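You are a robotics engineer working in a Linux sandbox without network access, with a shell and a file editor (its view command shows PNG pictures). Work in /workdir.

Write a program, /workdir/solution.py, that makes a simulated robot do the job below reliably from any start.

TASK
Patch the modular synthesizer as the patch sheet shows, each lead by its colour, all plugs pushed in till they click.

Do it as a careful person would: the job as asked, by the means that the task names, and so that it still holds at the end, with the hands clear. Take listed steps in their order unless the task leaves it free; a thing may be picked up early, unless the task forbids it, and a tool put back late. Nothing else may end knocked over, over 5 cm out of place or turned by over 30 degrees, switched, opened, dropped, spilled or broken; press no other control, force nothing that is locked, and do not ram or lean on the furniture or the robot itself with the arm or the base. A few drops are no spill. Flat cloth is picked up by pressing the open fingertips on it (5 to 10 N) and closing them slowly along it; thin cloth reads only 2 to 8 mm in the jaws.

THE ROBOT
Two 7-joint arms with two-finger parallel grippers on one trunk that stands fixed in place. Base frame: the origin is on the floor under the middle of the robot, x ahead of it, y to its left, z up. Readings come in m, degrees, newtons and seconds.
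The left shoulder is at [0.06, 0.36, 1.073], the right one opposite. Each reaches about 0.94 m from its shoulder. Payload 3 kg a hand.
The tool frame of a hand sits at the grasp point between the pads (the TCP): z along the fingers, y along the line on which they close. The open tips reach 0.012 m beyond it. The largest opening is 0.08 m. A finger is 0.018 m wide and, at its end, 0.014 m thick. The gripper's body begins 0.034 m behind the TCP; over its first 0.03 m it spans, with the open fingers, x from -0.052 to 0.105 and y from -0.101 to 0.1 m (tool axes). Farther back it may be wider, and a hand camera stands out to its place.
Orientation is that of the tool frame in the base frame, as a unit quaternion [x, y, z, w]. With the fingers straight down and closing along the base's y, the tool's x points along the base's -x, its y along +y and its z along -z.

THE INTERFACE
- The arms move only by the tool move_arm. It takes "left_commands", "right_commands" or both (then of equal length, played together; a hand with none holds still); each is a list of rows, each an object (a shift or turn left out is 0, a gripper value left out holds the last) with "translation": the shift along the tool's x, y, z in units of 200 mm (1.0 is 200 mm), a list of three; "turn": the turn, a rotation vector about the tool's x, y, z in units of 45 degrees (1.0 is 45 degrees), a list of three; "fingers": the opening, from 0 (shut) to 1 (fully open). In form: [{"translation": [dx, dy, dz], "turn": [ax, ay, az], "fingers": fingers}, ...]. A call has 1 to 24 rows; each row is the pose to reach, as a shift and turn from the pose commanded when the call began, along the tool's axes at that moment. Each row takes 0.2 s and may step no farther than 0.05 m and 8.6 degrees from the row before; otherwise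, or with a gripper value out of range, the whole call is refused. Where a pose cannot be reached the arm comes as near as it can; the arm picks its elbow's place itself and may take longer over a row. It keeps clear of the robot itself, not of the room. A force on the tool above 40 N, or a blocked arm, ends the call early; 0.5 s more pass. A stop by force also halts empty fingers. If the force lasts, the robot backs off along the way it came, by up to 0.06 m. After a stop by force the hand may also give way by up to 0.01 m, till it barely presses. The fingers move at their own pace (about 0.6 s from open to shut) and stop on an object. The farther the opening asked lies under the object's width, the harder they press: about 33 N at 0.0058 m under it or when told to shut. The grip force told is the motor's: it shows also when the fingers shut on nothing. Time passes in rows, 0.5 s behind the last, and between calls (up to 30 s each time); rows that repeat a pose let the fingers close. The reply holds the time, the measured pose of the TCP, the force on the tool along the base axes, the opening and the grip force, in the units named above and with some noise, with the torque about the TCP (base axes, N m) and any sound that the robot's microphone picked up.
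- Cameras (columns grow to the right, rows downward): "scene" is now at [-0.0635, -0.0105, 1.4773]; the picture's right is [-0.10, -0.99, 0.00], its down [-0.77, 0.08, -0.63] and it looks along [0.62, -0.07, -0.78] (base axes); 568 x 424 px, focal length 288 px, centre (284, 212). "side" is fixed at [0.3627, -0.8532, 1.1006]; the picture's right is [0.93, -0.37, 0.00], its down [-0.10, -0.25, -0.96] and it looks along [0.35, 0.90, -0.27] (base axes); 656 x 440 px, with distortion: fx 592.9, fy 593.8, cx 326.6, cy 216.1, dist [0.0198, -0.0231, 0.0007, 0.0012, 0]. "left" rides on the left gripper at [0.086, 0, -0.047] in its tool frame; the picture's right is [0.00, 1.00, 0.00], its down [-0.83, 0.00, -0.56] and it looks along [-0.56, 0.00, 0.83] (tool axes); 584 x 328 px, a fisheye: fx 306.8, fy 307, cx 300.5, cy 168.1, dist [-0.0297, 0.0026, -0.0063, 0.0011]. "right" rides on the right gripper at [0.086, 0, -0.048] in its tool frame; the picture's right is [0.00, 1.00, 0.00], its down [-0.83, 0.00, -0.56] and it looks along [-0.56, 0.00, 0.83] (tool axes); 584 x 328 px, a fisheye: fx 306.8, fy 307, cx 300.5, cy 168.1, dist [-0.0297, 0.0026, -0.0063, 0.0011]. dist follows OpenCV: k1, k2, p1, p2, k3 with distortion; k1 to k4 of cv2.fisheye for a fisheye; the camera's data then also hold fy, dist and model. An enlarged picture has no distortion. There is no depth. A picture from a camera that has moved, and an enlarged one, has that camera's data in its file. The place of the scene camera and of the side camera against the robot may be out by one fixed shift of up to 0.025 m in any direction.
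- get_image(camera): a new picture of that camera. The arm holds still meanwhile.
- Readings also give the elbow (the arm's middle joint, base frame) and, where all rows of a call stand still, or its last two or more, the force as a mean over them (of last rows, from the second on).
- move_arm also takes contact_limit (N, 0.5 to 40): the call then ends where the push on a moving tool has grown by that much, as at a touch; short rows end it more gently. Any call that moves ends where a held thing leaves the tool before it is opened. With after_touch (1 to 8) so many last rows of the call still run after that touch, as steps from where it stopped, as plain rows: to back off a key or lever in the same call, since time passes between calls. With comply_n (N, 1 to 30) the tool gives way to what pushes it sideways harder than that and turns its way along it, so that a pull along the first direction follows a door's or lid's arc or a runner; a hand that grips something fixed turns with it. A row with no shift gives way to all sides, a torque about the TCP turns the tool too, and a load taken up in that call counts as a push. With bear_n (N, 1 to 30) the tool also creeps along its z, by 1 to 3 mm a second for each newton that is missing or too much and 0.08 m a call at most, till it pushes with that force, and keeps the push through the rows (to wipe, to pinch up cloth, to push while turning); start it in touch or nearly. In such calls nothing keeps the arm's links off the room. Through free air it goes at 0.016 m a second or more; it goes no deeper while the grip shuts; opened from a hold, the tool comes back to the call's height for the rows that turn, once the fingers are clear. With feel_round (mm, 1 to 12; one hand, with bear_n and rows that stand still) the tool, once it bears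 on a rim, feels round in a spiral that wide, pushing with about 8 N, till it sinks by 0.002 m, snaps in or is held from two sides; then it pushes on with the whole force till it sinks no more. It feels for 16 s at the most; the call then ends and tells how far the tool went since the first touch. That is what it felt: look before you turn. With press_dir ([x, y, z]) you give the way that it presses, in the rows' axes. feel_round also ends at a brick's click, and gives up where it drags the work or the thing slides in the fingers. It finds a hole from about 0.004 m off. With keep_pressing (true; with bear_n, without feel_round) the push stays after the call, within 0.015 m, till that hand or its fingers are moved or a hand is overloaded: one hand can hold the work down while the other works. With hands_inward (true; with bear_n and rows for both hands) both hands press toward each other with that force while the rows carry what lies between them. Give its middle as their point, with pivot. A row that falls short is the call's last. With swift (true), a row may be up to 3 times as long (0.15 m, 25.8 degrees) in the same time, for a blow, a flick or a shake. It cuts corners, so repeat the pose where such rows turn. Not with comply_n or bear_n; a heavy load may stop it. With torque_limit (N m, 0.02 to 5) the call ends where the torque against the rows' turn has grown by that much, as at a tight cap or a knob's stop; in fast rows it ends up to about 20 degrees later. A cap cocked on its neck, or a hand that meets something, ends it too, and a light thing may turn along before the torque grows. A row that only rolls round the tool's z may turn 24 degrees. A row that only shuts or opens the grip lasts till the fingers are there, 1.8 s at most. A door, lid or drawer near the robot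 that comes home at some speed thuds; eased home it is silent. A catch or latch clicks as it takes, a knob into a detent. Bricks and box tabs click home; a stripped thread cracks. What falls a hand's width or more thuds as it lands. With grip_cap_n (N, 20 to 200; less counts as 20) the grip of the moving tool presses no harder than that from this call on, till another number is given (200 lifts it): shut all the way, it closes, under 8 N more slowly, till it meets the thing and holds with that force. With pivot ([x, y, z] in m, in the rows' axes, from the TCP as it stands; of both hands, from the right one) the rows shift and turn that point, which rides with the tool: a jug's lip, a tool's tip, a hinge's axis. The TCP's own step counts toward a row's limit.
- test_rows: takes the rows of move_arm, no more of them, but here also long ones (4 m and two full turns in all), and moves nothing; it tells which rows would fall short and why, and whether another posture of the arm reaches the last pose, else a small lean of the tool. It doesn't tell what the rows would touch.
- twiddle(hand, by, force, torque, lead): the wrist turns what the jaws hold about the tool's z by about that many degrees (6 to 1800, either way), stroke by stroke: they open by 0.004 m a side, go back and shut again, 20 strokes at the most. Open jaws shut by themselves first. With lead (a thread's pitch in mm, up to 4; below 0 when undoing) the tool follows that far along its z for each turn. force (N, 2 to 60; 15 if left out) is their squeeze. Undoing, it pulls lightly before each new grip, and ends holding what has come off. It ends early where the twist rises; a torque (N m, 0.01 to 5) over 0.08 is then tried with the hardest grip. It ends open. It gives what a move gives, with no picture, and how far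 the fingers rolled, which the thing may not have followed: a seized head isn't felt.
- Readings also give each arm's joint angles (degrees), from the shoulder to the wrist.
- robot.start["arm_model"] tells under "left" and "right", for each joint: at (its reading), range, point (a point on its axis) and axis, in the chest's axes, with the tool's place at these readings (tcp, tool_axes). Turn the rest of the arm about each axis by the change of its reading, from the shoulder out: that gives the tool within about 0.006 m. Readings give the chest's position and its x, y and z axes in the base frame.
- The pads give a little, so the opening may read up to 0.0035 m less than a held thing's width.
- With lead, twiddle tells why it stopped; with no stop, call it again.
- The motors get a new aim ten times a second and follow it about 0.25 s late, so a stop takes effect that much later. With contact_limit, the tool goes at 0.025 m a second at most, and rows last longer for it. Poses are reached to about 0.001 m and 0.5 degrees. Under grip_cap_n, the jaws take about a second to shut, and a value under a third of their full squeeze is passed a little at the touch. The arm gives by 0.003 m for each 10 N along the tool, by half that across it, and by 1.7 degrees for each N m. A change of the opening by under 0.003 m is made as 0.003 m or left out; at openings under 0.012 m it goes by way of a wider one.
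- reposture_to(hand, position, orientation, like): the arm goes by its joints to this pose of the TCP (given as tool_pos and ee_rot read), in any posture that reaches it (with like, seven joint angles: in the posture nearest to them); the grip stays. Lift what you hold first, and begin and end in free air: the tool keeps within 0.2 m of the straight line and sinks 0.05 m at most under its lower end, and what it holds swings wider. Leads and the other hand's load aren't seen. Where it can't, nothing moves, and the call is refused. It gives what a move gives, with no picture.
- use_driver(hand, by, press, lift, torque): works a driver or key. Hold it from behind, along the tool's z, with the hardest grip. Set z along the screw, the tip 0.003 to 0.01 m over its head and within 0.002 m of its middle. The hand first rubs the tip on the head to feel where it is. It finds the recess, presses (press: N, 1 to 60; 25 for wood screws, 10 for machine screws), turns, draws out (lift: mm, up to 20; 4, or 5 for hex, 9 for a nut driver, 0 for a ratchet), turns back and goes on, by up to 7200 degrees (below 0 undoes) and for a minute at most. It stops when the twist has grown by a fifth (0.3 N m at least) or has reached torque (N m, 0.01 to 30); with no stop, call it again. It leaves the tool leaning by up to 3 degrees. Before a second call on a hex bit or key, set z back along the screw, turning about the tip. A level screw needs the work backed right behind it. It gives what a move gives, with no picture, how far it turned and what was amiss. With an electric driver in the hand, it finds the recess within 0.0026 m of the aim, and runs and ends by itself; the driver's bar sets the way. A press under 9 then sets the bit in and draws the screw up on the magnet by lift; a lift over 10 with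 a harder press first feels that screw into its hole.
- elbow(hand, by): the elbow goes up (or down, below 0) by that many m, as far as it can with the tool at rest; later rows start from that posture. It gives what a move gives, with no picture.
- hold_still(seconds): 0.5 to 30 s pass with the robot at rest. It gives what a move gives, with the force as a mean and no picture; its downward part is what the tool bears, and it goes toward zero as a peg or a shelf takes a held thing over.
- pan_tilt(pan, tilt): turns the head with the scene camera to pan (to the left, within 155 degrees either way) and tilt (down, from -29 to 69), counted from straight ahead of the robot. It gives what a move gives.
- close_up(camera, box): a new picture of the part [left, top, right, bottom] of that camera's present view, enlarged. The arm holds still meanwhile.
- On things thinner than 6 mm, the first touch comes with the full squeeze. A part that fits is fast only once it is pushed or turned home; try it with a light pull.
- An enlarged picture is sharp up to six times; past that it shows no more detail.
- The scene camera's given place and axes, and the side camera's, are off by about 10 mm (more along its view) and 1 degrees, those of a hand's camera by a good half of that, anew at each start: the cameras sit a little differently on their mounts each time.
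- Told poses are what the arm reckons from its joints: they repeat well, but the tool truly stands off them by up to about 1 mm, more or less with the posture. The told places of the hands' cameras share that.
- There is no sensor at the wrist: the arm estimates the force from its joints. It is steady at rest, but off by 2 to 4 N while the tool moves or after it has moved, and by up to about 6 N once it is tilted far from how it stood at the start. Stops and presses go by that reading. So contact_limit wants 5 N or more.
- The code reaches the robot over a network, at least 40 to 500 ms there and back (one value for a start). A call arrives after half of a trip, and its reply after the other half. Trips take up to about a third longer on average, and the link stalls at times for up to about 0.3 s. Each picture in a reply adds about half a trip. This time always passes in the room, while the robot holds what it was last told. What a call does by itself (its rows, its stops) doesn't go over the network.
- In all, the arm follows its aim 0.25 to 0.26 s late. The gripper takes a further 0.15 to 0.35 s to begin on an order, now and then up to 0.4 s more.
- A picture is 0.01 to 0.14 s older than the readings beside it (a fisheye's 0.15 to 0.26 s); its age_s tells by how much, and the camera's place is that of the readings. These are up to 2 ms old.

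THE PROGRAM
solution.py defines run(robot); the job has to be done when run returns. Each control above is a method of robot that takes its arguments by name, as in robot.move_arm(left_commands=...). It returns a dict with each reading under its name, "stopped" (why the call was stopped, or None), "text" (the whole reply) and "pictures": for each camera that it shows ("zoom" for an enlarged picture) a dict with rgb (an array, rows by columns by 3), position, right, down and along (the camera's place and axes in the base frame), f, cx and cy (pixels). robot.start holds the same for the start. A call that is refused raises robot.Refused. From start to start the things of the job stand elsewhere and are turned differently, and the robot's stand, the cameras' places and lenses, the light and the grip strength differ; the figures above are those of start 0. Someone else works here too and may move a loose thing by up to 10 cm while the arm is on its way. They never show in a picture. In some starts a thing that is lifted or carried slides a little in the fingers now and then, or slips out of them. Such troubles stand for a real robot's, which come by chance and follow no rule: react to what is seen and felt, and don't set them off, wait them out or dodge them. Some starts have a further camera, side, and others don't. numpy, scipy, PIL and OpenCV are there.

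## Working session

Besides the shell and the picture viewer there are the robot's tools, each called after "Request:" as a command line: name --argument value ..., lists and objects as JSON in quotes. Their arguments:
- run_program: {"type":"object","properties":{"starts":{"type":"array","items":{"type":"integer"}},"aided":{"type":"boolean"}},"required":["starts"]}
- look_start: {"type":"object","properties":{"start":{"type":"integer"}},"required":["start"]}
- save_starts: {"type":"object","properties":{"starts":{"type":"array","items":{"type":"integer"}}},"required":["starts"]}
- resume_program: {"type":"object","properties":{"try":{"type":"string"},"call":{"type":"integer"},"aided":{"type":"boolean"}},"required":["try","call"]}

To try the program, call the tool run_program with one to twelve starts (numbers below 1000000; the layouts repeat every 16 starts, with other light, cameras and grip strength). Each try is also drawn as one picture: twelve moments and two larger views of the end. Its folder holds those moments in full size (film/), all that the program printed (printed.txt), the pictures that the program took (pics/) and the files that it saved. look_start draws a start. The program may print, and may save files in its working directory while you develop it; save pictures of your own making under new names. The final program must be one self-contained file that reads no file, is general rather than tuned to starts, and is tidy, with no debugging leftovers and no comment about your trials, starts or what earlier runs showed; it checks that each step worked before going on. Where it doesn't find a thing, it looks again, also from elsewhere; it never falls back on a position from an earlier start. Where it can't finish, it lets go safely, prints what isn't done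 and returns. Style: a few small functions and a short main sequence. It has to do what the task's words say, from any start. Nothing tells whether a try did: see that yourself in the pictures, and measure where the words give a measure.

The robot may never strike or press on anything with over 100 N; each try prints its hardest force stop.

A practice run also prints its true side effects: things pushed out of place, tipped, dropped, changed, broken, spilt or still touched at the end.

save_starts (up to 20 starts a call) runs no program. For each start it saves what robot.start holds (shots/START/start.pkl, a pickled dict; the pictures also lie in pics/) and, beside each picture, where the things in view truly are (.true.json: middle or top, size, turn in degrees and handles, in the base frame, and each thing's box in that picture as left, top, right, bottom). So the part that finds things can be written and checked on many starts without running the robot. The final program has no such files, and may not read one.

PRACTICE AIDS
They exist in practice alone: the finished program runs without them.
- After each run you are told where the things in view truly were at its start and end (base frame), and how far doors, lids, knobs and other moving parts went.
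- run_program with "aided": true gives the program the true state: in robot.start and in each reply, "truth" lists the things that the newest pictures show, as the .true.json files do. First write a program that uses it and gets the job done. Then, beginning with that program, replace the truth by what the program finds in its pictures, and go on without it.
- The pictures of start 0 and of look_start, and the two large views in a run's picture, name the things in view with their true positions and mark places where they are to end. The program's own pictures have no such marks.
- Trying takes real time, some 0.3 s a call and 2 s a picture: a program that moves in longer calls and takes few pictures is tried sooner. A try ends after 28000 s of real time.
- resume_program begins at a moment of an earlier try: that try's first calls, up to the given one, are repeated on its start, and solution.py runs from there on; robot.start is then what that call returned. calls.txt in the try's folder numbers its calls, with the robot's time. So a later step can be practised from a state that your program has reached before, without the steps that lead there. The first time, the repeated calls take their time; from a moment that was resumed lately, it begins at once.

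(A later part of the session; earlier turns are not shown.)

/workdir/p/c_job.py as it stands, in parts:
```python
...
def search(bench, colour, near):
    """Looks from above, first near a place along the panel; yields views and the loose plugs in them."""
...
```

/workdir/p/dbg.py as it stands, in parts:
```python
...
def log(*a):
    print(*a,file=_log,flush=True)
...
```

```bash
cd /workdir && for r in 019_start20 019_start22 019_start24 019_start29 019_start30; do echo "## $r"; grep -n -m1 '^calibration' runs/$r/log.txt | cut -c1-220; grep -B8 'TROUBLE the lead has' runs/$r/log.txt | grep '^grasp\|^search' | head -4; grep -A12 '^===== ' runs/$r/log.txt | grep '^search\|^=====' | sed -n 1,24p | cut -c1-160; done
```

```text
## 019_start20
16:calibration [-0.      0.0022  0.0072  0.0002  0.0033 -0.0061 -0.0019  0.0009 -0.0019 -0.0082 -0.0078  0.012 ] [0.7884 0.1108 0.7945] -91.28080441395718 [6, 9, 6, 11, 6, 10, 7, 10] [0.0647 0.2367 0.4892]
grasp 46.7 left [0.6483 0.072  0.7573] [-9.  0.  0.]
grasp 46.9 left [0.6399 0.0029 0.7559] [22.  0.  0.]
grasp 46.7 left [0.6316 0.0032 0.7555] [18.  0.  0.]
grasp 46.7 left [0.6313 0.0021 0.7555] [17. -1.  0.]
===== pink MAIN IN 0 41.9
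search pink [(1.14, [0.488, -0.037, -0.048], 89), (1.14, [0.491, -0.08, -0.048], 89), (0.78, [0.479, -0.082, -0.048], 89), (0.76, [0.476, -0.038, -0.048], 89)]
===== pink VCA OUT 0 126.2
search pink [(1.14, [0.288, -0.182, -0.048], 179), (0.73, [0.28, -0.07, -0.048], 9), (0.73, [0.287, -0.194, -0.048], 179), (0.66, [0.293, -0.12, -0.048], -11)]
===== yellow VCO PITCH 0 205.9
search yellow [(1.15, [-0.131, -0.075, -0.048], -101), (1.14, [-0.137, -0.118, -0.048], -101), (0.76, [-0.119, -0.076, -0.048], -101), (0.69, [-0.125, -0.121, -
===== yellow KEYS PITCH 0 284.9
search yellow [(1.14, [0.125, -0.153, -0.048], -171), (0.72, [0.126, -0.165, -0.048], -171), (0.71, [0.117, -0.066, -0.048], -1)]
===== red VCO RAMP 0 359.6
search red [(1.09, [-0.099, 0.012, -0.048], -91), (1.05, [-0.102, 0.056, -0.048], -91), (0.67, [-0.158, 0.047, -0.048], 109), (0.67, [-0.087, 0.013, -0.048], -9
===== red FILTER IN 0 434.1
search red [(1.11, [0.041, -0.152, -0.048], 179), (0.68, [0.04, -0.164, -0.048], 179), (0.62, [0.042, -0.072, -0.048], -1)]
===== red FILTER IN 0 526.8
search red [(1.13, [0.117, -0.158, -0.048], -161), (0.7, [0.12, -0.17, -0.048], -161), (0.61, [0.075, -0.065, -0.048], 29), (0.57, [0.1, -0.101, -0.048], 9)]
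===== red FILTER IN 0 622.0
search red [(1.13, [0.117, -0.166, -0.048], -161), (0.69, [0.12, -0.178, -0.048], -161), (0.58, [0.103, -0.111, -0.048], 9), (0.58, [0.078, -0.075, -0.048], 29)
===== red FILTER IN 0 718.1
search red [(1.11, [0.119, -0.166, -0.048], -161), (0.69, [0.118, -0.179, -0.048], -171), (0.56, [0.104, -0.109, -0.048], 9), (0.56, [0.081, -0.076, -0.048], 29
===== red FILTER IN 0 820.3
search red [(1.11, [0.12, -0.162, -0.048], -161), (0.67, [0.122, -0.174, -0.048], -161), (0.58, [0.081, -0.071, -0.048], 29), (0.58, [0.105, -0.107, -0.048], 9)
===== orange VCA IN 0 963.1
search orange [(1.1, [0.453, -0.148, -0.048], 79), (1.05, [0.447, -0.191, -0.048], 79), (0.74, [0.441, -0.147, -0.048], 79), (0.68, [0.435, -0.19, -0.048], 79)]
===== orange FILTER OUT 0 1045.3
search orange [(1.13, [0.26, -0.203, -0.048], -171), (0.75, [0.262, -0.215, -0.048], -171), (0.68, [0.224, -0.067, -0.048], 19), (0.63, [0.255, -0.145, -0.048],
## 019_start22
16:calibration [ 0.0012 -0.0013 -0.0045  0.0012 -0.001   0.0048  0.0019 -0.0022 -0.0017  0.0087  0.0084 -0.0023] [0.7859 0.1207 0.7941] -93.13978817110707 [6, 9, 6, 13, 5, 8, 7, 10] [0.0867 0.4197 0.8862]
grasp 46.4 left [0.6461 0.004  0.7585] [3. 0. 0.]
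grasp 46.0 left [0.623  0.0044 0.7582] [-2.  0.  0.]
grasp 46.0 left [0.6207 0.0048 0.76  ] [0. 0. 0.]
grasp 46.0 left [0.6183 0.0059 0.7596] [1. 0. 0.]
===== pink MAIN IN 0 41.9
search pink [(1.06, [0.462, 0.039, -0.048], 67), (1.0, [0.473, 0.081, -0.048], 67), (0.74, [0.528, 0.064, -0.048], -103), (0.74, [0.567, -0.001, -0.048], -113)]
===== pink VCA OUT 0 119.0
search pink [(1.15, [0.306, -0.157, -0.048], 177), (0.77, [0.305, -0.169, -0.048], 177), (0.71, [0.3, -0.066, -0.048], 7)]
===== yellow VCO PITCH 0 190.9
search yellow [(1.14, [-0.125, -0.098, -0.048], -73), (1.13, [-0.142, -0.057, -0.048], -73), (0.72, [-0.13, -0.053, -0.048], -73), (0.69, [-0.113, -0.094, -0.04
===== yellow KEYS PITCH 0 277.5
search yellow [(1.11, [0.122, -0.131, -0.048], -173), (0.74, [0.119, -0.143, -0.048], 177), (0.71, [0.117, -0.072, -0.048], -3)]
===== red VCO RAMP 0 385.2
search red [(1.11, [-0.112, 0.046, -0.048], -113), (1.07, [-0.098, 0.088, -0.048], -113), (0.7, [-0.1, 0.043, -0.048], -113), (0.69, [-0.088, 0.08, -0.048], -12
===== red FILTER IN 0 470.3
search red [(1.11, [0.125, -0.145, -0.048], 177), (0.72, [0.124, -0.157, -0.048], 177), (0.64, [0.124, -0.071, -0.048], -3)]
===== red FILTER IN 0 562.1
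search red [(1.13, [0.126, -0.167, -0.048], 177), (0.78, [0.125, -0.179, -0.048], 177), (0.63, [0.126, -0.071, -0.048], -3), (0.56, [0.131, -0.108, -0.048], -13
===== red FILTER IN 0 656.1
search red [(1.14, [0.126, -0.17, -0.048], 177), (0.72, [0.125, -0.182, -0.048], 177), (0.57, [0.13, -0.112, -0.048], -13)]
===== red FILTER IN 0 751.9
search red [(1.14, [0.125, -0.173, -0.048], 177), (0.71, [0.124, -0.185, -0.048], 177), (0.58, [0.116, -0.067, -0.048], 7), (0.57, [0.128, -0.114, -0.048], -13)
===== red FILTER IN 0 852.0
search red [(1.14, [0.123, -0.173, -0.048], 177), (0.72, [0.122, -0.185, -0.048], 177), (0.59, [0.114, -0.067, -0.048], 7), (0.58, [0.126, -0.114, -0.048], -13)
===== orange VCA IN 0 994.3
search orange [(1.13, [0.362, -0.133, -0.048], 97), (1.12, [0.369, -0.176, -0.048], 97), (0.76, [0.357, -0.177, -0.048], 97), (0.73, [0.35, -0.134, -0.048], 97)
===== orange FILTER OUT 0 1074.3
search orange [(1.12, [0.42, -0.15, -0.048], -173), (0.86, [0.377, 0.145, -0.048], 77), (0.84, [0.441, 0.13, -0.048], 17), (0.73, [0.422, -0.162, -0.048], -173)
## 019_start24
15:calibration [-0.0014  0.0031  0.0074  0.0053  0.0027 -0.0132 -0.0004 -0.0019 -0.      0.0051  0.0109 -0.0074] [0.7979 0.2846 0.7936] -89.94911858159651 [5, 9, 5, 8, 5, 8, 8] [0.0494 0.167  0.8043]
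grasp 47.7 right [ 0.6494 -0.1011  0.7589] [15.  0.  0.]
grasp 47.7 right [ 0.6317 -0.0576  0.7548] [-15.   0.   0.]
grasp 47.7 right [ 0.6347 -0.0574  0.7554] [-12.   0.   0.]
grasp 47.7 right [ 0.6295 -0.057   0.7558] [-14.   0.   0.]
===== pink MAIN IN 0 38.2
search pink [(1.08, [0.476, 0.004, -0.048], 70), (1.02, [0.491, 0.046, -0.048], 70), (0.73, [0.631, 0.003, -0.048], -110), (0.73, [0.545, 0.024, -0.048], -120)]
===== pink VCA OUT 0 120.6
search pink [(1.12, [0.341, -0.119, -0.048], -180), (0.79, [0.342, -0.131, -0.048], -180), (0.69, [0.34, -0.06, -0.048], 0)]
===== yellow VCO PITCH 0 202.3
search yellow [(1.14, [-0.037, -0.093, -0.048], -100), (1.12, [-0.047, -0.136, -0.048], -100), (0.71, [-0.035, -0.139, -0.048], -100), (0.71, [-0.025, -0.096, -
===== yellow KEYS PITCH 0 283.0
search yellow [(1.13, [-0.062, -0.15, -0.048], 170), (0.81, [-0.051, -0.04, -0.048], 0), (0.75, [-0.059, 0.081, -0.048], -10), (0.69, [-0.064, -0.162, -0.048], 
===== red VCO RAMP 0 354.9
search red [(1.11, [-0.129, -0.033, -0.048], -80), (1.08, [-0.133, 0.012, -0.048], -80), (0.74, [-0.117, -0.036, -0.048], -90), (0.71, [-0.121, 0.008, -0.048], 
===== red FILTER IN 0 429.5
search red [(1.13, [0.204, -0.153, -0.048], -170), (0.69, [0.206, -0.165, -0.048], -170), (0.57, [0.197, -0.095, -0.048], 0)]
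===== orange VCA IN 0 499.0
search orange [(1.13, [0.437, -0.194, -0.048], 70), (0.72, [0.425, -0.19, -0.048], 70), (0.56, [0.493, -0.21, -0.048], -100), (0.56, [0.523, -0.225, -0.048], -1
===== orange FILTER OUT 0 585.4
search orange [(1.12, [0.391, -0.158, -0.048], -170), (0.73, [0.387, -0.17, -0.048], -180), (0.66, [0.382, -0.066, -0.048], 0), (0.59, [0.386, -0.101, -0.048], 
===== orange FILTER OUT 0 685.5
search orange [(1.08, [0.342, -0.179, -0.048], 170), (0.68, [0.386, -0.068, -0.048], -30), (0.65, [0.339, -0.191, -0.048], 170), (0.61, [0.353, -0.119, -0.048],
===== orange FILTER OUT 0 788.7
search orange [(1.11, [0.342, -0.173, -0.048], 170), (0.74, [0.339, -0.185, -0.048], 170), (0.59, [0.353, -0.108, -0.048], -10), (0.58, [0.374, -0.081, -0.048],
===== orange FILTER OUT 0 891.9
search orange [(1.09, [0.342, -0.179, -0.048], 170), (0.69, [0.338, -0.191, -0.048], 170), (0.67, [0.384, -0.068, -0.048], -30), (0.6, [0.353, -0.117, -0.048], 
===== orange FILTER OUT 0 994.6
search orange [(1.08, [0.339, -0.173, -0.048], 160), (0.77, [0.34, -0.186, -0.048], 170), (0.67, [0.387, -0.066, -0.048], -30), (0.62, [0.354, -0.115, -0.048], 
## 019_start29
16:calibration [-0.007  -0.0014 -0.0121  0.0009  0.004   0.0009 -0.0084  0.0042  0.0026  0.0108 -0.0032  0.0041] [0.7874 0.2353 0.7941] -96.201219554065 [7, 10, 8, 9, 6, 8, 6, 7] [0.0995 0.4864 1.1474]
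grasp 46.8 right [0.6341 0.024  0.7573] [1. 0. 0.]
grasp 46.1 right [0.6122 0.0068 0.755 ] [9. 0. 0.]
grasp 46.1 right [0.6122 0.0058 0.7547] [8. 0. 0.]
grasp 46.1 right [0.6128 0.004  0.7548] [9. 0. 0.]
===== pink MAIN IN 0 40.8
search pink [(1.05, [0.47, 0.065, -0.048], 84), (0.98, [0.468, 0.109, -0.048], 84), (0.75, [0.53, 0.065, -0.048], -96), (0.74, [0.615, 0.059, -0.048], -96)]
===== pink VCA OUT 0 115.9
search pink [(1.14, [0.285, -0.146, -0.048], 164), (0.83, [0.284, -0.158, -0.048], 164), (0.74, [0.299, -0.066, -0.048], -16)]
===== yellow VCO PITCH 0 187.4
search yellow [(1.14, [-0.105, -0.093, -0.048], -106), (1.14, [-0.114, -0.136, -0.048], -106), (0.71, [-0.102, -0.138, -0.048], -106), (0.69, [-0.164, -0.086, -
===== yellow KEYS PITCH 0 271.1
search yellow [(1.14, [-0.018, -0.157, -0.048], 174), (0.74, [-0.019, -0.169, -0.048], 174), (0.69, [-0.018, -0.066, -0.048], -6)]
===== red VCO RAMP 0 349.5
search red [(1.11, [-0.117, -0.005, -0.048], -116), (1.11, [-0.098, 0.034, -0.048], -116), (0.77, [-0.106, -0.011, -0.048], -116), (0.74, [-0.088, 0.025, -0.048
===== red FILTER IN 0 501.4
search red [(1.09, [0.024, -0.152, -0.048], 174), (0.69, [0.026, -0.164, -0.048], 174), (0.58, [0.016, -0.07, -0.048], 4)]
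===== orange VCA IN 0 575.0
search orange [(1.13, [0.458, -0.178, -0.048], 64), (1.13, [0.474, -0.137, -0.048], 64), (0.75, [0.616, -0.226, -0.048], -96), (0.71, [0.462, -0.134, -0.048], 6
===== orange FILTER OUT 0 654.9
search orange [(1.1, [0.345, -0.17, -0.048], 154), (0.78, [0.346, -0.182, -0.048], 164), (0.58, [0.377, -0.081, -0.048], -26), (0.56, [0.36, -0.113, -0.048], -1
===== purple VCA CV 0 725.9
search purple [(1.13, [0.126, -0.213, -0.048], 124), (1.12, [0.097, -0.179, -0.048], 124), (0.75, [0.114, -0.217, -0.048], 114), (0.74, [0.085, -0.184, -0.048],
===== purple ENV OUT 0 803.2
search purple [(1.12, [0.264, -0.159, -0.048], -176), (0.67, [0.266, -0.171, -0.048], -176), (0.62, [0.242, -0.08, -0.048], 164), (0.57, [0.256, -0.102, -0.048]
===== green ENV GATE 0 876.9
search green [(1.07, [0.472, -0.014, -0.048], 84), (1.06, [0.481, -0.062, -0.048], 94), (0.7, [0.46, -0.016, -0.048], 84), (0.67, [0.468, -0.058, -0.048], 84)]
===== green KEYS GATE 0 953.3
search green [(1.11, [0.229, -0.143, -0.048], -176), (0.68, [0.23, -0.155, -0.048], -176)]
## 019_start30
16:calibration [ 0.0023  0.0045  0.0015  0.0088 -0.0085 -0.0032  0.0025  0.0027  0.0036  0.0067 -0.0008 -0.0097] [0.7801 0.1276 0.7937] -91.53116480577205 [6, 9, 6, 8, 5, 9, 7, 10] [0.0927 0.3427 0.7616]
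grasp 45.7 left [0.6368 0.094  0.756 ] [7. 0. 0.]
grasp 45.7 left [0.6272 0.0722 0.7535] [23. -5.  0.]
grasp 45.7 left [0.6334 0.0743 0.7538] [25. -2.  0.]
grasp 45.7 left [0.6384 0.0716 0.7553] [28. -1.  0.]
===== pink MAIN IN 0 43.9
search pink [(1.08, [0.501, 0.059, -0.048], 88), (1.02, [0.498, 0.103, -0.048], 88), (0.79, [0.562, 0.06, -0.048], -92), (0.77, [0.645, 0.108, -0.048], -92)]
===== pink VCA OUT 0 124.9
search pink [(1.12, [0.302, -0.15, -0.048], 168), (0.8, [0.305, -0.162, -0.048], 178), (0.72, [0.314, -0.066, -0.048], -12)]
===== yellow VCO PITCH 0 200.4
search yellow [(1.1, [0.06, -0.193, -0.048], -112), (0.69, [0.072, -0.192, -0.048], -102), (0.62, [-0.101, -0.201, -0.048], 78), (0.6, [-0.092, -0.155, -0.048],
===== yellow KEYS PITCH 0 281.0
search yellow [(1.11, [-0.007, -0.167, -0.048], 178), (0.75, [-0.008, -0.179, -0.048], 178), (0.66, [-0.006, -0.067, -0.048], -2), (0.57, [-0.001, -0.102, -0.04
===== red VCO RAMP 0 358.0
search red [(1.12, [-0.116, -0.026, -0.048], -92), (1.09, [-0.117, 0.017, -0.048], -92), (0.7, [-0.104, -0.025, -0.048], -92), (0.69, [-0.105, 0.018, -0.048], -
===== red FILTER IN 0 436.4
search red [(1.13, [0.04, -0.156, -0.048], -172), (0.69, [0.042, -0.168, -0.048], -172), (0.55, [0.019, -0.079, -0.048], 168), (0.55, [0.033, -0.097, -0.048], -
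===== red FILTER IN 0 531.4
search red [(1.07, [0.063, -0.164, -0.048], -162), (0.69, [0.068, -0.176, -0.048], -162), (0.56, [0.025, -0.07, -0.048], 18)]
===== red FILTER IN 0 629.2
search red [(1.08, [0.065, -0.158, -0.048], -152), (0.64, [0.071, -0.169, -0.048], -152), (0.56, [0.017, -0.069, -0.048], 28)]
===== red FILTER IN 0 726.5
search red [(1.13, [0.066, -0.151, -0.048], -152), (0.71, [0.072, -0.162, -0.048], -152), (0.59, [0.015, -0.06, -0.048], 28), (0.59, [0.041, -0.097, -0.048], 18
===== red FILTER IN 0 826.9
search red [(1.09, [0.065, -0.165, -0.048], -162), (0.65, [0.069, -0.177, -0.048], -162)]
===== orange VCA IN 0 929.9
search orange [(1.12, [0.46, -0.178, -0.048], 98), (0.75, [0.448, -0.18, -0.048], 98), (0.6, [0.477, -0.215, -0.048], 88), (0.57, [0.519, -0.173, -0.048], -92)]
```

```bash
cd /workdir && python3 dm.py 019_start20 3 520 'd035*' 'd042*' 'd049*' 'd056*' 'd063*' 'd130*' ; cat dm.py
```

```text
6
import sys, glob, cv2, numpy as np, os
# usage: dm.py run cols cell pattern...   (montage of files in a run folder)
run, cols, cell = sys.argv[1], int(sys.argv[2]), int(sys.argv[3])
files=[]
for p in sys.argv[4:]:
    files+=sorted(glob.glob(f'runs/{run}/{p}'))
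ims=[]
for f in files:
    im=cv2.imread(f); s=cell/max(im.shape[:2]); im=cv2.resize(im,None,fx=s,fy=s,interpolation=cv2.INTER_AREA if s<1 else cv2.INTER_CUBIC)
    cv2.putText(im,'/'.join(f.split('/')[1:]).replace('pics/','').replace('_start','s')[:-4],(3,14),0,0.45,(0,0,0),3); cv2.putText(im,'/'.join(f.split('/')[1:]).replace('pics/','').replace('_start','s')[:-4],(3,14),0,0.45,(255,255,255),1)
    ims.append(im)
rows=[]
for i in range(0,len(ims),cols):
    r=ims[i:i+cols]; h=max(x.shape[0] for x in r)
    row=np.zeros((h,cell*cols,3),np.uint8)
    for j,x in enumerate(r): row[:x.shape[0],j*cell:j*cell+x.shape[1]]=x[:,:cell]
    rows.append(row)
cv2.imwrite('v/m.png',np.vstack(rows)); print(len(ims))
```

View /workdir/v/m.png

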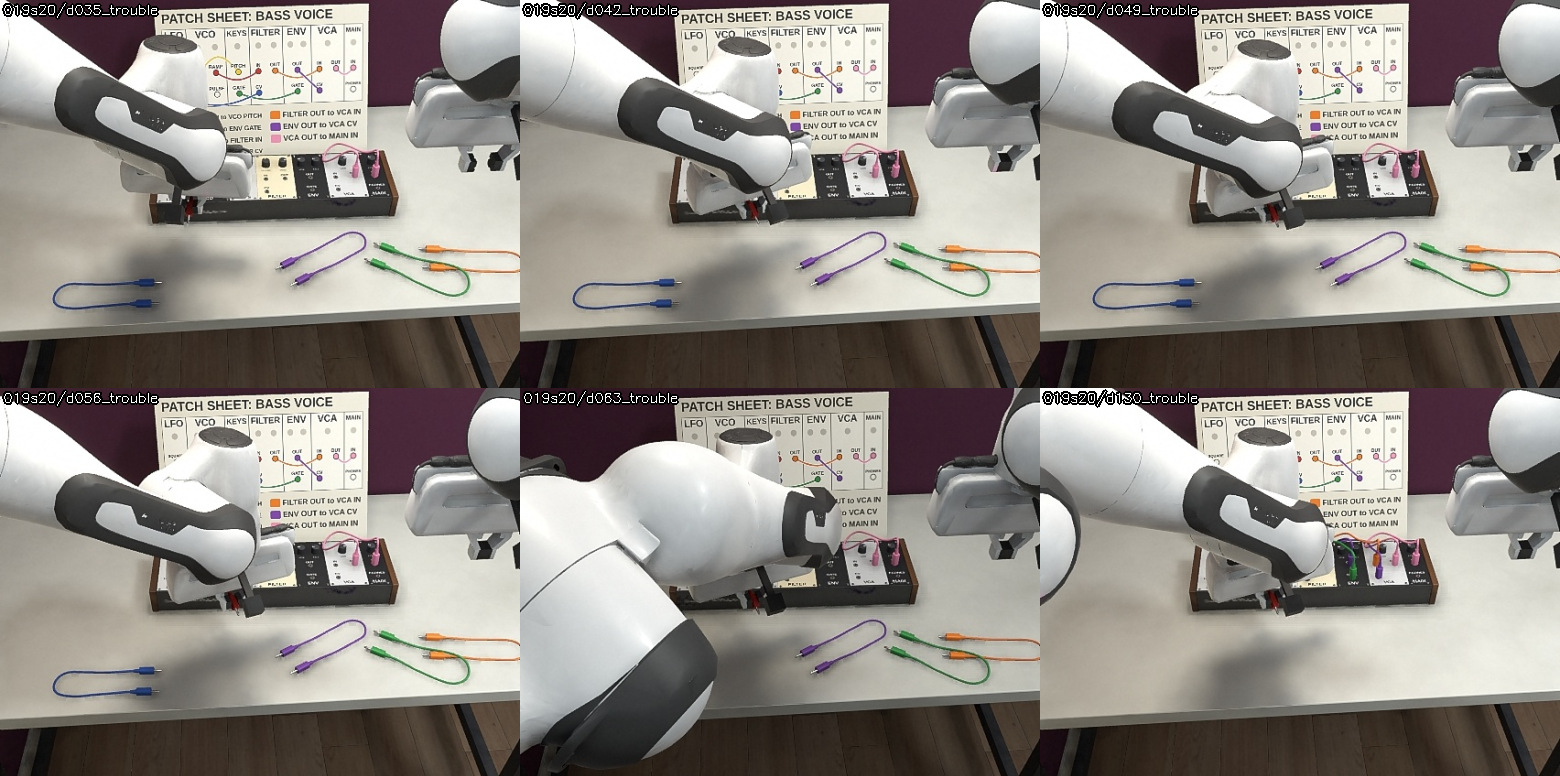

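```bash
cd /workdir && awk '/^===== red FILTER IN 0 718.1/,/^===== orange/' runs/019_start20/log.txt | grep -v '^state' | cut -c1-260
```

```text
===== red FILTER IN 0 718.1
    ok  right t=719.1 at [0.7113, -0.031, 1.0007] F [-2.2, -1.2, 3.7] w 0.0 q [45, 33, -18, 87, -10, 54, 72] el [0.25, -0.21, 1.3]  [-36.0, 20.0, 0.0]
    ok  right t=722.1 at [0.4807, -0.2994, 1.0596] F [-1.4, 0.2, 0.2] w 0.0 q [35, -23, -25, 142, -11, 59, 17] el [0.04, -0.42, 1.39]  [0.0, 0.0, 0.0]
    ok  left t=724.8 at [0.6273, 0.0313, 1.0137] F [-0.2, 1.3, 0.3] w 0.0 q [-15, 30, 53, 99, -29, 62, 47] el [0.27, 0.35, 1.32]  [-1.0, 3.0, 0.0]
search red [(1.11, [0.119, -0.166, -0.048], -161), (0.69, [0.118, -0.179, -0.048], -171), (0.56, [0.104, -0.109, -0.048], 9), (0.56, [0.081, -0.076, -0.048], 29)]
grasp 48.3 left [0.6318 0.0002 0.7538] [19. -2.  0.]
    ok  left t=731.1 at [0.6188, 0.0382, 0.8848] F [0.5, -0.3, 1.2] w 0.02 q [-10, 40, 44, 103, -32, 52, 68] el [0.32, 0.34, 1.28]  [19.0, -2.0, 0.0]
show 54 pick 0.762 [ 0.116 -0.167 -0.045] -165.373 [-0.064  0.825  0.561]
    ok  left t=733.4 at [0.6315, 0.0002, 0.8231] F [-0.7, 0.9, 1.5] w 0.02 q [-1, 50, 39, 94, -36, 51, 70] el [0.34, 0.31, 1.23]  [19.0, -2.0, 0.0]
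show 55 pick 0.801 [ 0.116 -0.166 -0.049] -162.9558 [-0.25   0.812  0.528]
grasp 46.7 left [0.6313 0.0021 0.7555] [17. -1.  0.]
    ok  left t=736.9 at [0.6311, 0.0025, 0.7701] F [0.2, 0.2, 0.7] w 0.02 q [1, 55, 36, 93, -41, 46, 72] el [0.36, 0.31, 1.2]  [17.0, -1.0, 0.0]
    ok  left t=738.3 at [0.6312, 0.0018, 0.7557] F [-0.5, -0.6, 1.4] w 0.02 q [2, 56, 35, 92, -41, 45, 72] el [0.36, 0.3, 1.19]  [17.0, -1.0, 0.0]
short by 0.00018558026505277603
    ok  left t=739.6 at [0.6312, 0.0019, 0.7555] F [-0.2, -0.1, 1.8] w 0.011 q [2, 56, 35, 92, -41, 45, 72] el [0.36, 0.3, 1.19]  [17.0, -1.0, 0.0]
    ok  left t=741.5 at [0.6317, 0.0024, 0.8552] F [-0.7, 0.6, -0.4] w 0.011 q [-2, 46, 41, 96, -36, 52, 70] el [0.33, 0.32, 1.25]  [17.0, -1.0, 0.0]
TROUBLE the lead has to go over to the other hand
scene 56 trouble
    ok  left t=751.1 at [0.6256, -0.0004, 0.7707] F [1.7, 0.4, 0.9] w 0.011 q [0, 62, 42, 81, -33, 64, 46] el [0.37, 0.31, 1.17]  [-1.0, -15.0, 0.0]
    ok  left t=752.7 at [0.6262, -0.0004, 0.7706] F [0.3, 0.4, 0.6] w 0.0598 q [0, 63, 42, 81, -33, 64, 46] el [0.37, 0.31, 1.16]  [-1.0, -15.0, 0.0]
    ok  left t=753.6 at [0.6262, -0.0003, 0.7706] F [0.3, 0.4, 0.6] w 0.0598 q [0, 63, 42, 81, -33, 64, 46] el [0.37, 0.31, 1.16]  [-1.0, -15.0, 0.0]
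    ok  left t=777.4 at [0.48, 0.2998, 1.0593] F [0.4, -1.7, 0.4] w 0.0598 q [-42, -30, 46, 141, 24, 63, -11] el [0.02, 0.24, 1.37]  [0.0, 0.0, 0.0]
    ok  left t=779.0 at [0.55, 0.1994, 1.0603] F [-0.5, 0.0, -0.4] w 0.0 q [-47, -21, 63, 133, 21, 49, 3] el [0.06, 0.25, 1.38]  [0.0, 10.0, 0.0]
    ok  right t=782.6 at [0.5494, -0.2009, 1.0599] F [-1.5, -1.3, 2.4] w 0.0 q [38, -10, -19, 134, -9, 47, 25] el [0.1, -0.37, 1.4]  [0.0, 10.0, 0.0]
    ok  right t=785.0 at [0.48, -0.3001, 1.0595] F [-0.5, -0.6, 2.6] w 0.0 q [35, -23, -26, 142, -11, 59, 17] el [0.04, -0.42, 1.39]  [0.0, 0.0, 0.0]
    ok  left t=787.6 at [0.695, 0.0528, 0.9363] F [-0.1, -0.4, 0.0] w 0.0 q [-113, -43, 131, 96, 36, 49, 5] el [0.22, 0.15, 1.27]  [-1.0, 10.0, 0.0]
    ok  left t=789.0 at [0.695, 0.0538, 0.9994] F [0.3, -1.1, 0.1] w 0.0 q [-111, -38, 128, 94, 32, 55, 7] el [0.21, 0.16, 1.29]  [-1.0, 10.0, 0.0]
    BAD left t=791.3 at [0.5108, 0.2625, 1.0511] F [0.9, -0.3, -0.6] w 0.0 q [-104, 29, 121, 137, -30, 61, 35] el [0.1, 0.49, 1.37] ['the left forearm leant on something, up to 80 N', 'hardest press of base, trunk or arm so far: 33 N', 'stops so far: 1, the ha
    ok  right t=794.5 at [0.6883, -0.206, 0.9361] F [-1.3, -0.1, 2.6] w 0.0 q [35, 24, -22, 112, 10, 37, 9] el [0.24, -0.27, 1.33] ['the left forearm leant on something, up to 32 N', 'hardest press of base, trunk or arm so far: 33 N', 'stops so far: 1, the har
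note tracked 0.0004 [5, 5] 0.48
    ok  right t=796.0 at [0.6887, -0.2057, 0.9998] F [-1.7, 0.5, 2.3] w 0.0 q [36, 18, -23, 110, 6, 44, 11] el [0.22, -0.29, 1.35] ['the left forearm leant on something, up to 28 N', 'hardest press of base, trunk or arm so far: 33 N', 'stops so far: 1, the har
    BAD right t=797.1 at [0.6517, -0.2241, 1.0125] F [-3.1, -4.0, 5.2] w 0.0 q [37, 11, -24, 117, 3, 45, 12] el [0.19, -0.31, 1.37] ['the left forearm leant on something, up to 77 N', 'hardest press of base, trunk or arm so far: 45 N', 'stops so far: 2, the ha
    ok  left t=799.5 at [0.6855, 0.0101, 0.9816] F [-0.3, 0.0, -0.4] w 0.0 q [-106, -39, 129, 99, 29, 40, 13] el [0.19, 0.15, 1.29] ['the left forearm leant on something, up to 29 N', 'hardest press of base, trunk or arm so far: 45 N', 'stops so far: 2, the ha
    ok  left t=801.0 at [0.6966, 0.0096, 0.9224] F [1.4, 0.7, -0.1] w 0.0 q [-110, -45, 134, 98, 34, 35, 10] el [0.21, 0.13, 1.26] ['hardest press of base, trunk or arm so far: 45 N', 'stops so far: 2, the hardest at 40 N'] [-1.0, 20.0, 0.0]
inspect 57 VCO RAMP 0 {'VCO RAMP': 0.0}
    ok  left t=802.4 at [0.6968, 0.0102, 1.0007] F [1.0, -0.7, -1.2] w 0.0 q [-107, -39, 129, 96, 29, 43, 13] el [0.19, 0.15, 1.29] ['hardest press of base, trunk or arm so far: 45 N', 'stops so far: 2, the hardest at 40 N'] [-1.0, 20.0, 0.0]
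    BAD left t=805.6 at [0.5113, 0.2493, 1.0484] F [-0.6, -0.1, 1.2] w 0.0 q [-104, 28, 122, 137, -29, 58, 35] el [0.1, 0.48, 1.37] ['the left forearm leant on something, up to 100 N', 'hardest press of base, trunk or arm so far: 45 N', 'stops so far: 3, the h
    ok  right t=808.0 at [0.6841, -0.0778, 0.981] F [-1.4, -0.8, 3.0] w 0.0 q [45, 23, -21, 109, -2, 32, 29] el [0.22, -0.24, 1.33] ['hardest press of base, trunk or arm so far: 45 N', 'stops so far: 3, the hardest at 40 N'] [-1.0, 20.0, 0.0]
    ok  right t=809.5 at [0.6947, -0.0821, 0.9222] F [-0.1, -2.3, 2.8] w 0.0 q [42, 29, -19, 108, 0, 26, 28] el [0.24, -0.23, 1.31] ['hardest press of base, trunk or arm so far: 45 N', 'stops so far: 3, the hardest at 40 N'] [-1.0, 20.0, 0.0]
inspect 58 FILTER IN 0 {'FILTER IN': None}
    BAD left t=811.6 at [0.5042, 0.2589, 1.0502] F [0.0, 0.8, 0.9] w 0.0 q [-108, 28, 125, 138, -28, 59, 34] el [0.09, 0.48, 1.37] ['the left forearm leant on something, up to 35 N', 'hardest press of base, trunk or arm so far: 45 N', 'stops so far: 4, the har
    ok  right t=813.7 at [0.7097, -0.1331, 0.9232] F [0.3, -1.4, 2.2] w 0.0 q [16, 27, 3, 111, 10, 23, -24] el [0.27, -0.3, 1.32] ['hardest press of base, trunk or arm so far: 45 N', 'stops so far: 4, the hardest at 40 N'] [34.0, 20.0, 0.0]
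inspect 59 FILTER IN 35 {'FILTER IN': None}
    BAD left t=815.8 at [0.4979, 0.2686, 1.0519] F [0.7, 0.8, -0.5] w 0.0 q [-112, 28, 128, 139, -27, 60, 32] el [0.08, 0.48, 1.38] ['the left forearm leant on something, up to 59 N', 'hardest press of base, trunk or arm so far: 45 N', 'stops so far: 5, the ha
    ok  right t=818.9 at [0.7106, -0.0302, 0.9244] F [-1.1, -0.6, 3.2] w 0.0 q [54, 41, -29, 90, 0, 44, 68] el [0.25, -0.17, 1.27] ['hardest press of base, trunk or arm so far: 45 N', 'stops so far: 5, the hardest at 40 N'] [-36.0, 20.0, 0.0]
inspect 60 FILTER IN -35 {'FILTER IN': None}
===== red FILTER IN 0 820.3
    ok  right t=821.4 at [0.7107, -0.0305, 0.999] F [-1.1, 0.7, 1.5] w 0.0 q [54, 35, -30, 88, -1, 52, 66] el [0.23, -0.19, 1.29] ['hardest press of base, trunk or arm so far: 45 N', 'stops so far: 5, the hardest at 40 N'] [-36.0, 20.0, 0.0]
    ok  right t=824.4 at [0.4832, -0.3028, 1.0573] F [-0.1, -0.2, 2.3] w 0.0 q [47, -25, -37, 142, -17, 60, 21] el [0.05, -0.45, 1.39] ['hardest press of base, trunk or arm so far: 45 N', 'stops so far: 5, the hardest at 40 N'] [0.0, 0.0, 0.0]
    ok  left t=826.7 at [0.6266, 0.0299, 1.0136] F [1.2, -0.8, -0.1] w 0.0 q [-106, -29, 130, 100, 24, 60, 14] el [0.18, 0.19, 1.32] ['hardest press of base, trunk or arm so far: 45 N', 'stops so far: 5, the hardest at 40 N'] [-1.0, 3.0, 0.0]
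search red [(1.11, [0.12, -0.162, -0.048], -161), (0.67, [0.122, -0.174, -0.048], -161), (0.58, [0.081, -0.071, -0.048], 29), (0.58, [0.105, -0.107, -0.048], 9)]
grasp 48.6 left [ 0.6354 -0.0011  0.7538] [19. -2.  0.]
    ok  left t=832.9 at [0.6225, 0.0368, 0.8843] F [-0.4, 1.2, 0.9] w 0.02 q [-112, -41, 135, 101, 37, 55, 26] el [0.21, 0.15, 1.27] ['hardest press of base, trunk or arm so far: 45 N', 'stops so far: 5, the hardest at 40 N'] [19.0, -2.0, 0.0]
show 61 pick 0.811 [ 0.116 -0.163 -0.047] -163.5087 [-0.177 -0.555  0.813]
    ok  left t=835.0 at [0.6353, -0.0006, 0.8232] F [-1.4, 0.0, 2.0] w 0.02 q [-115, -51, 140, 92, 42, 54, 27] el [0.23, 0.12, 1.22] ['hardest press of base, trunk or arm so far: 45 N', 'stops so far: 5, the hardest at 40 N'] [19.0, -2.0, 0.0]
show 62 pick 0.817 [ 0.117 -0.163 -0.049] -161.9767 [-0.297 -0.493  0.818]
grasp 46.7 left [0.6347 0.0016 0.7558] [18.  0.  0.]
    ok  left t=838.5 at [0.6339, 0.002, 0.7704] F [0.9, -0.2, 1.1] w 0.02 q [-116, -56, 142, 92, 44, 47, 26] el [0.24, 0.11, 1.2] ['hardest press of base, trunk or arm so far: 45 N', 'stops so far: 5, the hardest at 40 N'] [18.0, 0.0, 0.0]
    ok  left t=840.0 at [0.635, 0.0018, 0.7557] F [0.8, -0.1, 1.3] w 0.02 q [-117, -58, 143, 91, 45, 47, 26] el [0.24, 0.11, 1.18] ['hardest press of base, trunk or arm so far: 45 N', 'stops so far: 5, the hardest at 40 N'] [18.0, 0.0, 0.0]
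short by -9.585173312065542e-05
    ok  left t=841.2 at [0.635, 0.0017, 0.7559] F [0.5, -0.2, 1.7] w 0.011 q [-117, -58, 143, 91, 45, 47, 26] el [0.24, 0.11, 1.18] ['hardest press of base, trunk or arm so far: 45 N', 'stops so far: 5, the hardest at 40 N'] [18.0, 0.0, 0.0]
    ok  left t=843.1 at [0.635, 0.0015, 0.8554] F [2.5, 0.0, -1.4] w 0.011 q [-112, -48, 137, 95, 39, 54, 28] el [0.22, 0.13, 1.24] ['hardest press of base, trunk or arm so far: 45 N', 'stops so far: 5, the hardest at 40 N'] [18.0, 0.0, 0.0]
TROUBLE the lead has to go over to the other hand
scene 63 trouble
    ok  left t=852.7 at [0.6259, -0.0005, 0.7708] F [1.2, -0.6, 3.1] w 0.011 q [-121, -61, 141, 80, 45, 69, 7] el [0.26, 0.12, 1.17] ['hardest press of base, trunk or arm so far: 45 N', 'stops so far: 5, the hardest at 40 N'] [-1.0, -15.0, 0.0]
    ok  left t=854.4 at [0.6259, -0.0005, 0.7704] F [0.8, 0.5, 2.4] w 0.0597 q [-121, -62, 141, 80, 45, 69, 7] el [0.26, 0.12, 1.17] ['hardest press of base, trunk or arm so far: 45 N', 'stops so far: 5, the hardest at 40 N'] [-1.0, -15.0, 0.0]
    ok  left t=855.2 at [0.6259, -0.0005, 0.7705] F [0.8, 0.3, 2.4] w 0.0597 q [-121, -62, 141, 80, 45, 69, 7] el [0.26, 0.12, 1.17] ['hardest press of base, trunk or arm so far: 45 N', 'stops so far: 5, the hardest at 40 N'] [-1.0, -15.0, 0.0]
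    BAD left t=879.1 at [0.4942, 0.2686, 1.0533] F [1.9, -0.3, -1.1] w 0.0597 q [-110, 28, 126, 137, -25, 64, 31] el [0.09, 0.48, 1.38] ['the left forearm leant on something, up to 49 N', 'hardest press of base, trunk or arm so far: 46 N', 'stops so far: 6, th
    ok  left t=883.2 at [0.6257, -0.0001, 0.8303] F [-0.4, -0.2, -0.4] w 0.0797 q [-115, -48, 142, 95, 36, 52, 11] el [0.22, 0.13, 1.24] ['hardest press of base, trunk or arm so far: 46 N', 'stops so far: 6, the hardest at 40 N'] [-0.0, -2.0, -1.0]
    BAD left t=905.5 at [0.4883, 0.2792, 1.0557] F [0.0, -0.9, -0.4] w 0.0797 q [-116, 28, 130, 139, -25, 63, 30] el [0.07, 0.48, 1.38] ['the left forearm leant on something, up to 55 N', 'hardest press of base, trunk or arm so far: 52 N', 'stops so far: 7, th
    ok  left t=909.6 at [0.626, -0.0002, 0.8302] F [0.6, 0.2, -0.2] w 0.0797 q [-110, -51, 136, 96, 43, 52, 8] el [0.21, 0.11, 1.23] ['hardest press of base, trunk or arm so far: 52 N', 'stops so far: 7, the hardest at 40 N'] [-1.0, -0.0, -1.0]
    BAD left t=929.8 at [0.5026, 0.2555, 1.0516] F [2.3, -0.4, 0.7] w 0.0797 q [-102, 29, 121, 136, -28, 63, 35] el [0.1, 0.49, 1.37] ['the left forearm leant on something, up to 17 N', 'hardest press of base, trunk or arm so far: 52 N', 'stops so far: 8, the 
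    ok  left t=934.9 at [0.6269, 0.0004, 0.831] F [0.8, -1.7, 0.7] w 0.0797 q [-116, -47, 143, 96, 36, 50, 11] el [0.22, 0.13, 1.24] ['the left forearm leant on something, up to 5 N', 'hardest press of base, trunk or arm so far: 52 N', 'stops so far: 8, the ha
    BAD left t=956.8 at [0.4864, 0.2819, 1.0542] F [0.6, -0.5, 1.4] w 0.0797 q [-114, 30, 129, 140, -27, 63, 31] el [0.07, 0.49, 1.37] ['the left forearm leant on something, up to 60 N', 'hardest press of base, trunk or arm so far: 60 N', 'stops so far: 9, the
    ok  left t=961.9 at [0.626, -0.0007, 0.8316] F [-0.2, 0.1, 0.5] w 0.0797 q [-107, -53, 132, 96, 46, 54, 7] el [0.2, 0.11, 1.22] ['the left forearm leant on something, up to 30 N', 'hardest press of base, trunk or arm so far: 60 N', 'stops so far: 9, the ha
===== orange VCA IN 0 963.1
```

```bash
cd /workdir && cat > jq.py <<'EOF'
import sys,re,glob,numpy as np
for f in sorted(sum([glob.glob(f'runs/{p}/log.txt') for p in sys.argv[1:]],[])):
    Q={'left':[],'right':[]}; lean=[]
    for l in open(f):
        m=re.match(r'\s+(ok|BAD)\s+(left|right) t=(\S+) .* q \[(.*?)\] el \[(.*?)\]',l)
        if m:
            Q[m[2]].append([*map(float,m[4].split(',')),*map(float,m[5].split(','))])
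            k=re.search(r"'the ([^']*?) leant on something, up to (\d+)",l)
            if k: lean.append((m[3],k[1],k[2]))
    s=f.split('/')[1]
    for n,q in Q.items():
        q=np.array(q); s+=' | %s q1 %4d %4d q3 %4d %4d ely %.2f elz %.2f'%(n[0],q[:,0].min(),q[:,0].max(),q[:,2].min(),q[:,2].max(),np.abs(q[:,8]).min(),q[:,9].min())
    print(s,len(lean),lean[:2])
EOF
python3 jq.py '019_*' '015_*'
```

```text
015_start1 | l q1  -17   46 q3  -27   55 ely 0.21 elz 1.06 | r q1  -17   42 q3   -9   38 ely 0.16 elz 1.08 0 []
015_start2 | l q1  -23   55 q3  -44   39 ely 0.20 elz 1.19 | r q1  -26   34 q3   -4   47 ely 0.17 elz 1.08 0 []
015_start4 | l q1  -12   37 q3   -9   31 ely 0.17 elz 1.07 | r q1  -60   38 q3   -6   59 ely 0.14 elz 1.08 0 []
015_start6 | l q1  -14   36 q3   -7   30 ely 0.18 elz 1.03 | r q1  -45   64 q3  -42   63 ely 0.18 elz 1.13 0 []
019_start18 | l q1 -130   46 q3  -18  150 ely 0.09 elz 1.18 | r q1  -18  110 q3  -95   47 ely 0.11 elz 1.11 0 []
019_start20 | l q1 -121   35 q3   -6  143 ely 0.11 elz 1.15 | r q1  -38  164 q3 -120   39 ely 0.12 elz 1.18 14 [('791.3', 'left forearm', '80'), ('794.5', 'left forearm', '32')]
019_start22 | l q1 -121   66 q3  -53  145 ely 0.10 elz 1.11 | r q1  -36  137 q3 -133   39 ely 0.11 elz 1.17 9 [('823.5', 'left forearm', '207'), ('837.3', 'left forearm', '97')]
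019_start23 | l q1  -38  138 q3 -134   49 ely 0.10 elz 1.12 | r q1  -32   51 q3  -27   38 ely 0.17 elz 1.13 0 []
019_start24 | l q1 -128   33 q3  -10  146 ely 0.10 elz 1.15 | r q1 -127  117 q3 -118  145 ely 0.06 elz 1.14 0 []
019_start26 | l q1  -52   50 q3  -21   60 ely 0.16 elz 1.19 | r q1  -43   85 q3  -66   57 ely 0.12 elz 1.12 0 []
019_start27 | l q1  -30  125 q3 -124   41 ely 0.08 elz 1.13 | r q1  -29  136 q3 -115   43 ely 0.10 elz 1.17 0 []
019_start29 | l q1 -146   27 q3   -7  150 ely 0.07 elz 1.12 | r q1 -122   33 q3  -11  146 ely 0.10 elz 1.16 0 []
019_start30 | l q1 -126   30 q3   -4  139 ely 0.13 elz 1.18 | r q1  -41   62 q3  -41   40 ely 0.15 elz 1.11 18 [('898.7', 'left forearm', '58'), ('901.3', 'left forearm', '35')]
019_start31 | l q1  -44   35 q3  -10   56 ely 0.22 elz 1.14 | r q1  -42  138 q3 -133   51 ely 0.10 elz 1.14 0 []
```

```bash
cd /workdir && awk '/^===== orange VCA IN 0 929.9/,0' runs/019_start30/log.txt | grep -v '^state' | sed "s/\['hardest press.*N'\]//" | cut -c1-250; echo; awk '/^===== green ENV GATE 0 1305.7/,/TROUBLE/' runs/019_start22/log.txt | grep -v '^state' | sed "s/\['hardest press.*N'\]//" | cut -c1-250
```

```text
===== orange VCA IN 0 929.9
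    BAD left t=931.8 at [0.4866, 0.2875, 1.0553] F [-1.3, 2.6, -0.1] w 0.0 q [-119, 29, 132, 141, -25, 61, 29] el [0.06, 0.48, 1.38] ['the left forearm leant on something, up to 65 N', 'hardest press of base, trunk or arm so far: 50 N', 'stops so far
    ok  right t=934.3 at [0.6102, -0.2775, 1.0141] F [0.4, 1.4, -2.3] w 0.0 q [47, 5, -39, 124, 3, 50, 8] el [0.16, -0.33, 1.38]  [-2.0, 3.0, 0.0]
search orange [(1.12, [0.46, -0.178, -0.048], 98), (0.75, [0.448, -0.18, -0.048], 98), (0.6, [0.477, -0.215, -0.048], 88), (0.57, [0.519, -0.173, -0.048], -92)]
grasp 5.4 right [ 0.5905 -0.3418  0.7577] [-82. -15.  -9.]
    BAD left t=937.9 at [0.4816, 0.2966, 1.0591] F [-2.6, 0.1, 0.8] w 0.0 q [-120, 30, 132, 141, -25, 63, 29] el [0.06, 0.49, 1.37] ['the left forearm leant on something, up to 17 N', 'hardest press of base, trunk or arm so far: 50 N', 'stops so far:
    ok  right t=941.2 at [0.5521, -0.3468, 0.882] F [0.2, 1.9, -1.7] w 0.0199 q [38, 11, -38, 140, 46, 32, 45] el [0.19, -0.32, 1.37] ['the left forearm leant on something, up to 12 N', 'hardest press of base, trunk or arm so far: 50 N', 'stops so fa
show 66 pick 0.897 [ 0.458 -0.177 -0.05 ] 97.7 [0.044 0.112 0.993]
    ok  right t=943.6 at [0.5903, -0.3411, 0.8268] F [-0.5, 1.4, -2.7] w 0.0199 q [35, 26, -33, 130, 59, 34, 36] el [0.25, -0.28, 1.33] ['the left forearm leant on something, up to 16 N', 'hardest press of base, trunk or arm so far: 50 N', 'stops so 
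show 67 pick 0.864 [ 0.458 -0.177 -0.05 ] 97.3 [0.025 0.059 0.998]
grasp 27.5 right [ 0.5915 -0.3398  0.7578] [-83. -16.  -9.]
    ok  right t=946.7 at [0.5921, -0.34, 0.7725] F [-0.9, 1.3, -2.4] w 0.0199 q [30, 34, -27, 126, 69, 33, 28] el [0.28, -0.28, 1.3] ['the left forearm leant on something, up to 17 N', 'hardest press of base, trunk or arm so far: 50 N', 'stops so far
    ok  right t=948.3 at [0.5912, -0.3395, 0.7577] F [-1.1, 1.5, 0.8] w 0.0199 q [28, 36, -26, 126, 71, 32, 27] el [0.29, -0.27, 1.29] ['the left forearm leant on something, up to 17 N', 'hardest press of base, trunk or arm so far: 50 N', 'stops so f
short by -0.00011012738619875506
    ok  right t=949.6 at [0.5911, -0.34, 0.7574] F [-0.6, 0.7, -1.5] w 0.0101 q [28, 36, -26, 126, 71, 32, 27] el [0.29, -0.28, 1.29] ['the left forearm leant on something, up to 16 N', 'hardest press of base, trunk or arm so far: 50 N', 'stops so fa
spot 0.044999999999999984
    ok  right t=953.2 at [0.5977, -0.3403, 1.0734] F [0.1, 0.3, -2.6] w 0.0101 q [40, -6, -41, 126, 17, 54, 72] el [0.12, -0.38, 1.39] ['the left forearm leant on something, up to 17 N', 'hardest press of base, trunk or arm so far: 50 N', 'stops so f
    ok  right t=955.9 at [0.582, -0.1159, 1.0839] F [-1.6, 0.1, -2.7] w 0.0101 q [47, 0, -29, 121, 35, 54, 90] el [0.14, -0.33, 1.39] ['the left forearm leant on something, up to 19 N', 'hardest press of base, trunk or arm so far: 50 N', 'stops so fa
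    BAD left t=959.7 at [0.5295, 0.3027, 0.7857] F [-1.9, 0.7, -0.2] w 0.0218 q [-126, -31, 139, 137, 49, 28, -29] el [0.23, 0.22, 1.31] ['the left forearm leant on something, up to 30 N', 'hardest press of base, trunk or arm so far: 50 N', 'stops so

===== green ENV GATE 0 1305.7
    ok  right t=1307.8 at [0.6047, -0.2812, 1.0146] F [-0.2, 2.3, -3.2] w 0.0 q [52, 4, -44, 125, 2, 49, 9] el [0.15, -0.33, 1.39] ['hardest press of base, trunk or arm so far: 57 N', 'stops so far: 8'] [-3.0, 3.0, 0.0]
search green [(0.86, [0.513, -0.062, -0.048], 97), (0.82, [0.526, -0.079, -0.048], 127), (0.81, [0.612, -0.025, -0.048], -63), (0.76, [0.574, -0.049, -0.048], -73)]
grasp 5.5 right [ 0.6986 -0.4021  0.758 ] [-83. -15.   9.]
    ok  right t=1315.2 at [0.6617, -0.409, 0.8948] F [-1.0, 0.1, -0.8] w 0.0199 q [30, 37, -44, 102, 39, 69, 50] el [0.29, -0.29, 1.29] ['hardest press of base, trunk or arm so far: 57 N', 'stops so far: 8'] [-83.0, -15.0, 9.0]
show 96 pick 0.739 [ 0.516 -0.062 -0.051] 100.3 [0.01  0.445 0.895]
    ok  right t=1317.5 at [0.6987, -0.4019, 0.8278] F [-1.0, 1.0, -3.0] w 0.0199 q [25, 49, -39, 92, 44, 68, 50] el [0.34, -0.29, 1.23] ['hardest press of base, trunk or arm so far: 57 N', 'stops so far: 8'] [-83.0, -15.0, 9.0]
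show 97 pick 0.725 [ 0.515 -0.063 -0.048] 99.8 [-0.001  0.811  0.585]
grasp 33.5 right [ 0.6995 -0.4054  0.7634] [-80. -15.   9.]
    ok  right t=1321.5 at [0.6994, -0.405, 0.7769] F [-0.7, 2.7, -1.7] w 0.0199 q [22, 54, -36, 90, 45, 65, 47] el [0.35, -0.29, 1.2] ['hardest press of base, trunk or arm so far: 57 N', 'stops so far: 8'] [-80.0, -15.0, 9.0]
    ok  right t=1322.9 at [0.7005, -0.4054, 0.7646] F [-1.4, 1.4, 1.7] w 0.0199 q [22, 56, -36, 89, 47, 65, 46] el [0.36, -0.29, 1.19] ['hardest press of base, trunk or arm so far: 57 N', 'stops so far: 8'] [-80.0, -15.0, 9.0]
short by 0.001206894436869499
    ok  right t=1324.2 at [0.6998, -0.4052, 0.7664] F [-1.3, 1.8, 6.5] w 0.0 q [22, 56, -36, 89, 47, 65, 46] el [0.36, -0.29, 1.2] ['hardest press of base, trunk or arm so far: 57 N', 'stops so far: 8'] [-80.0, -15.0, 9.0]
TROUBLE the plug is not in the fingers
```

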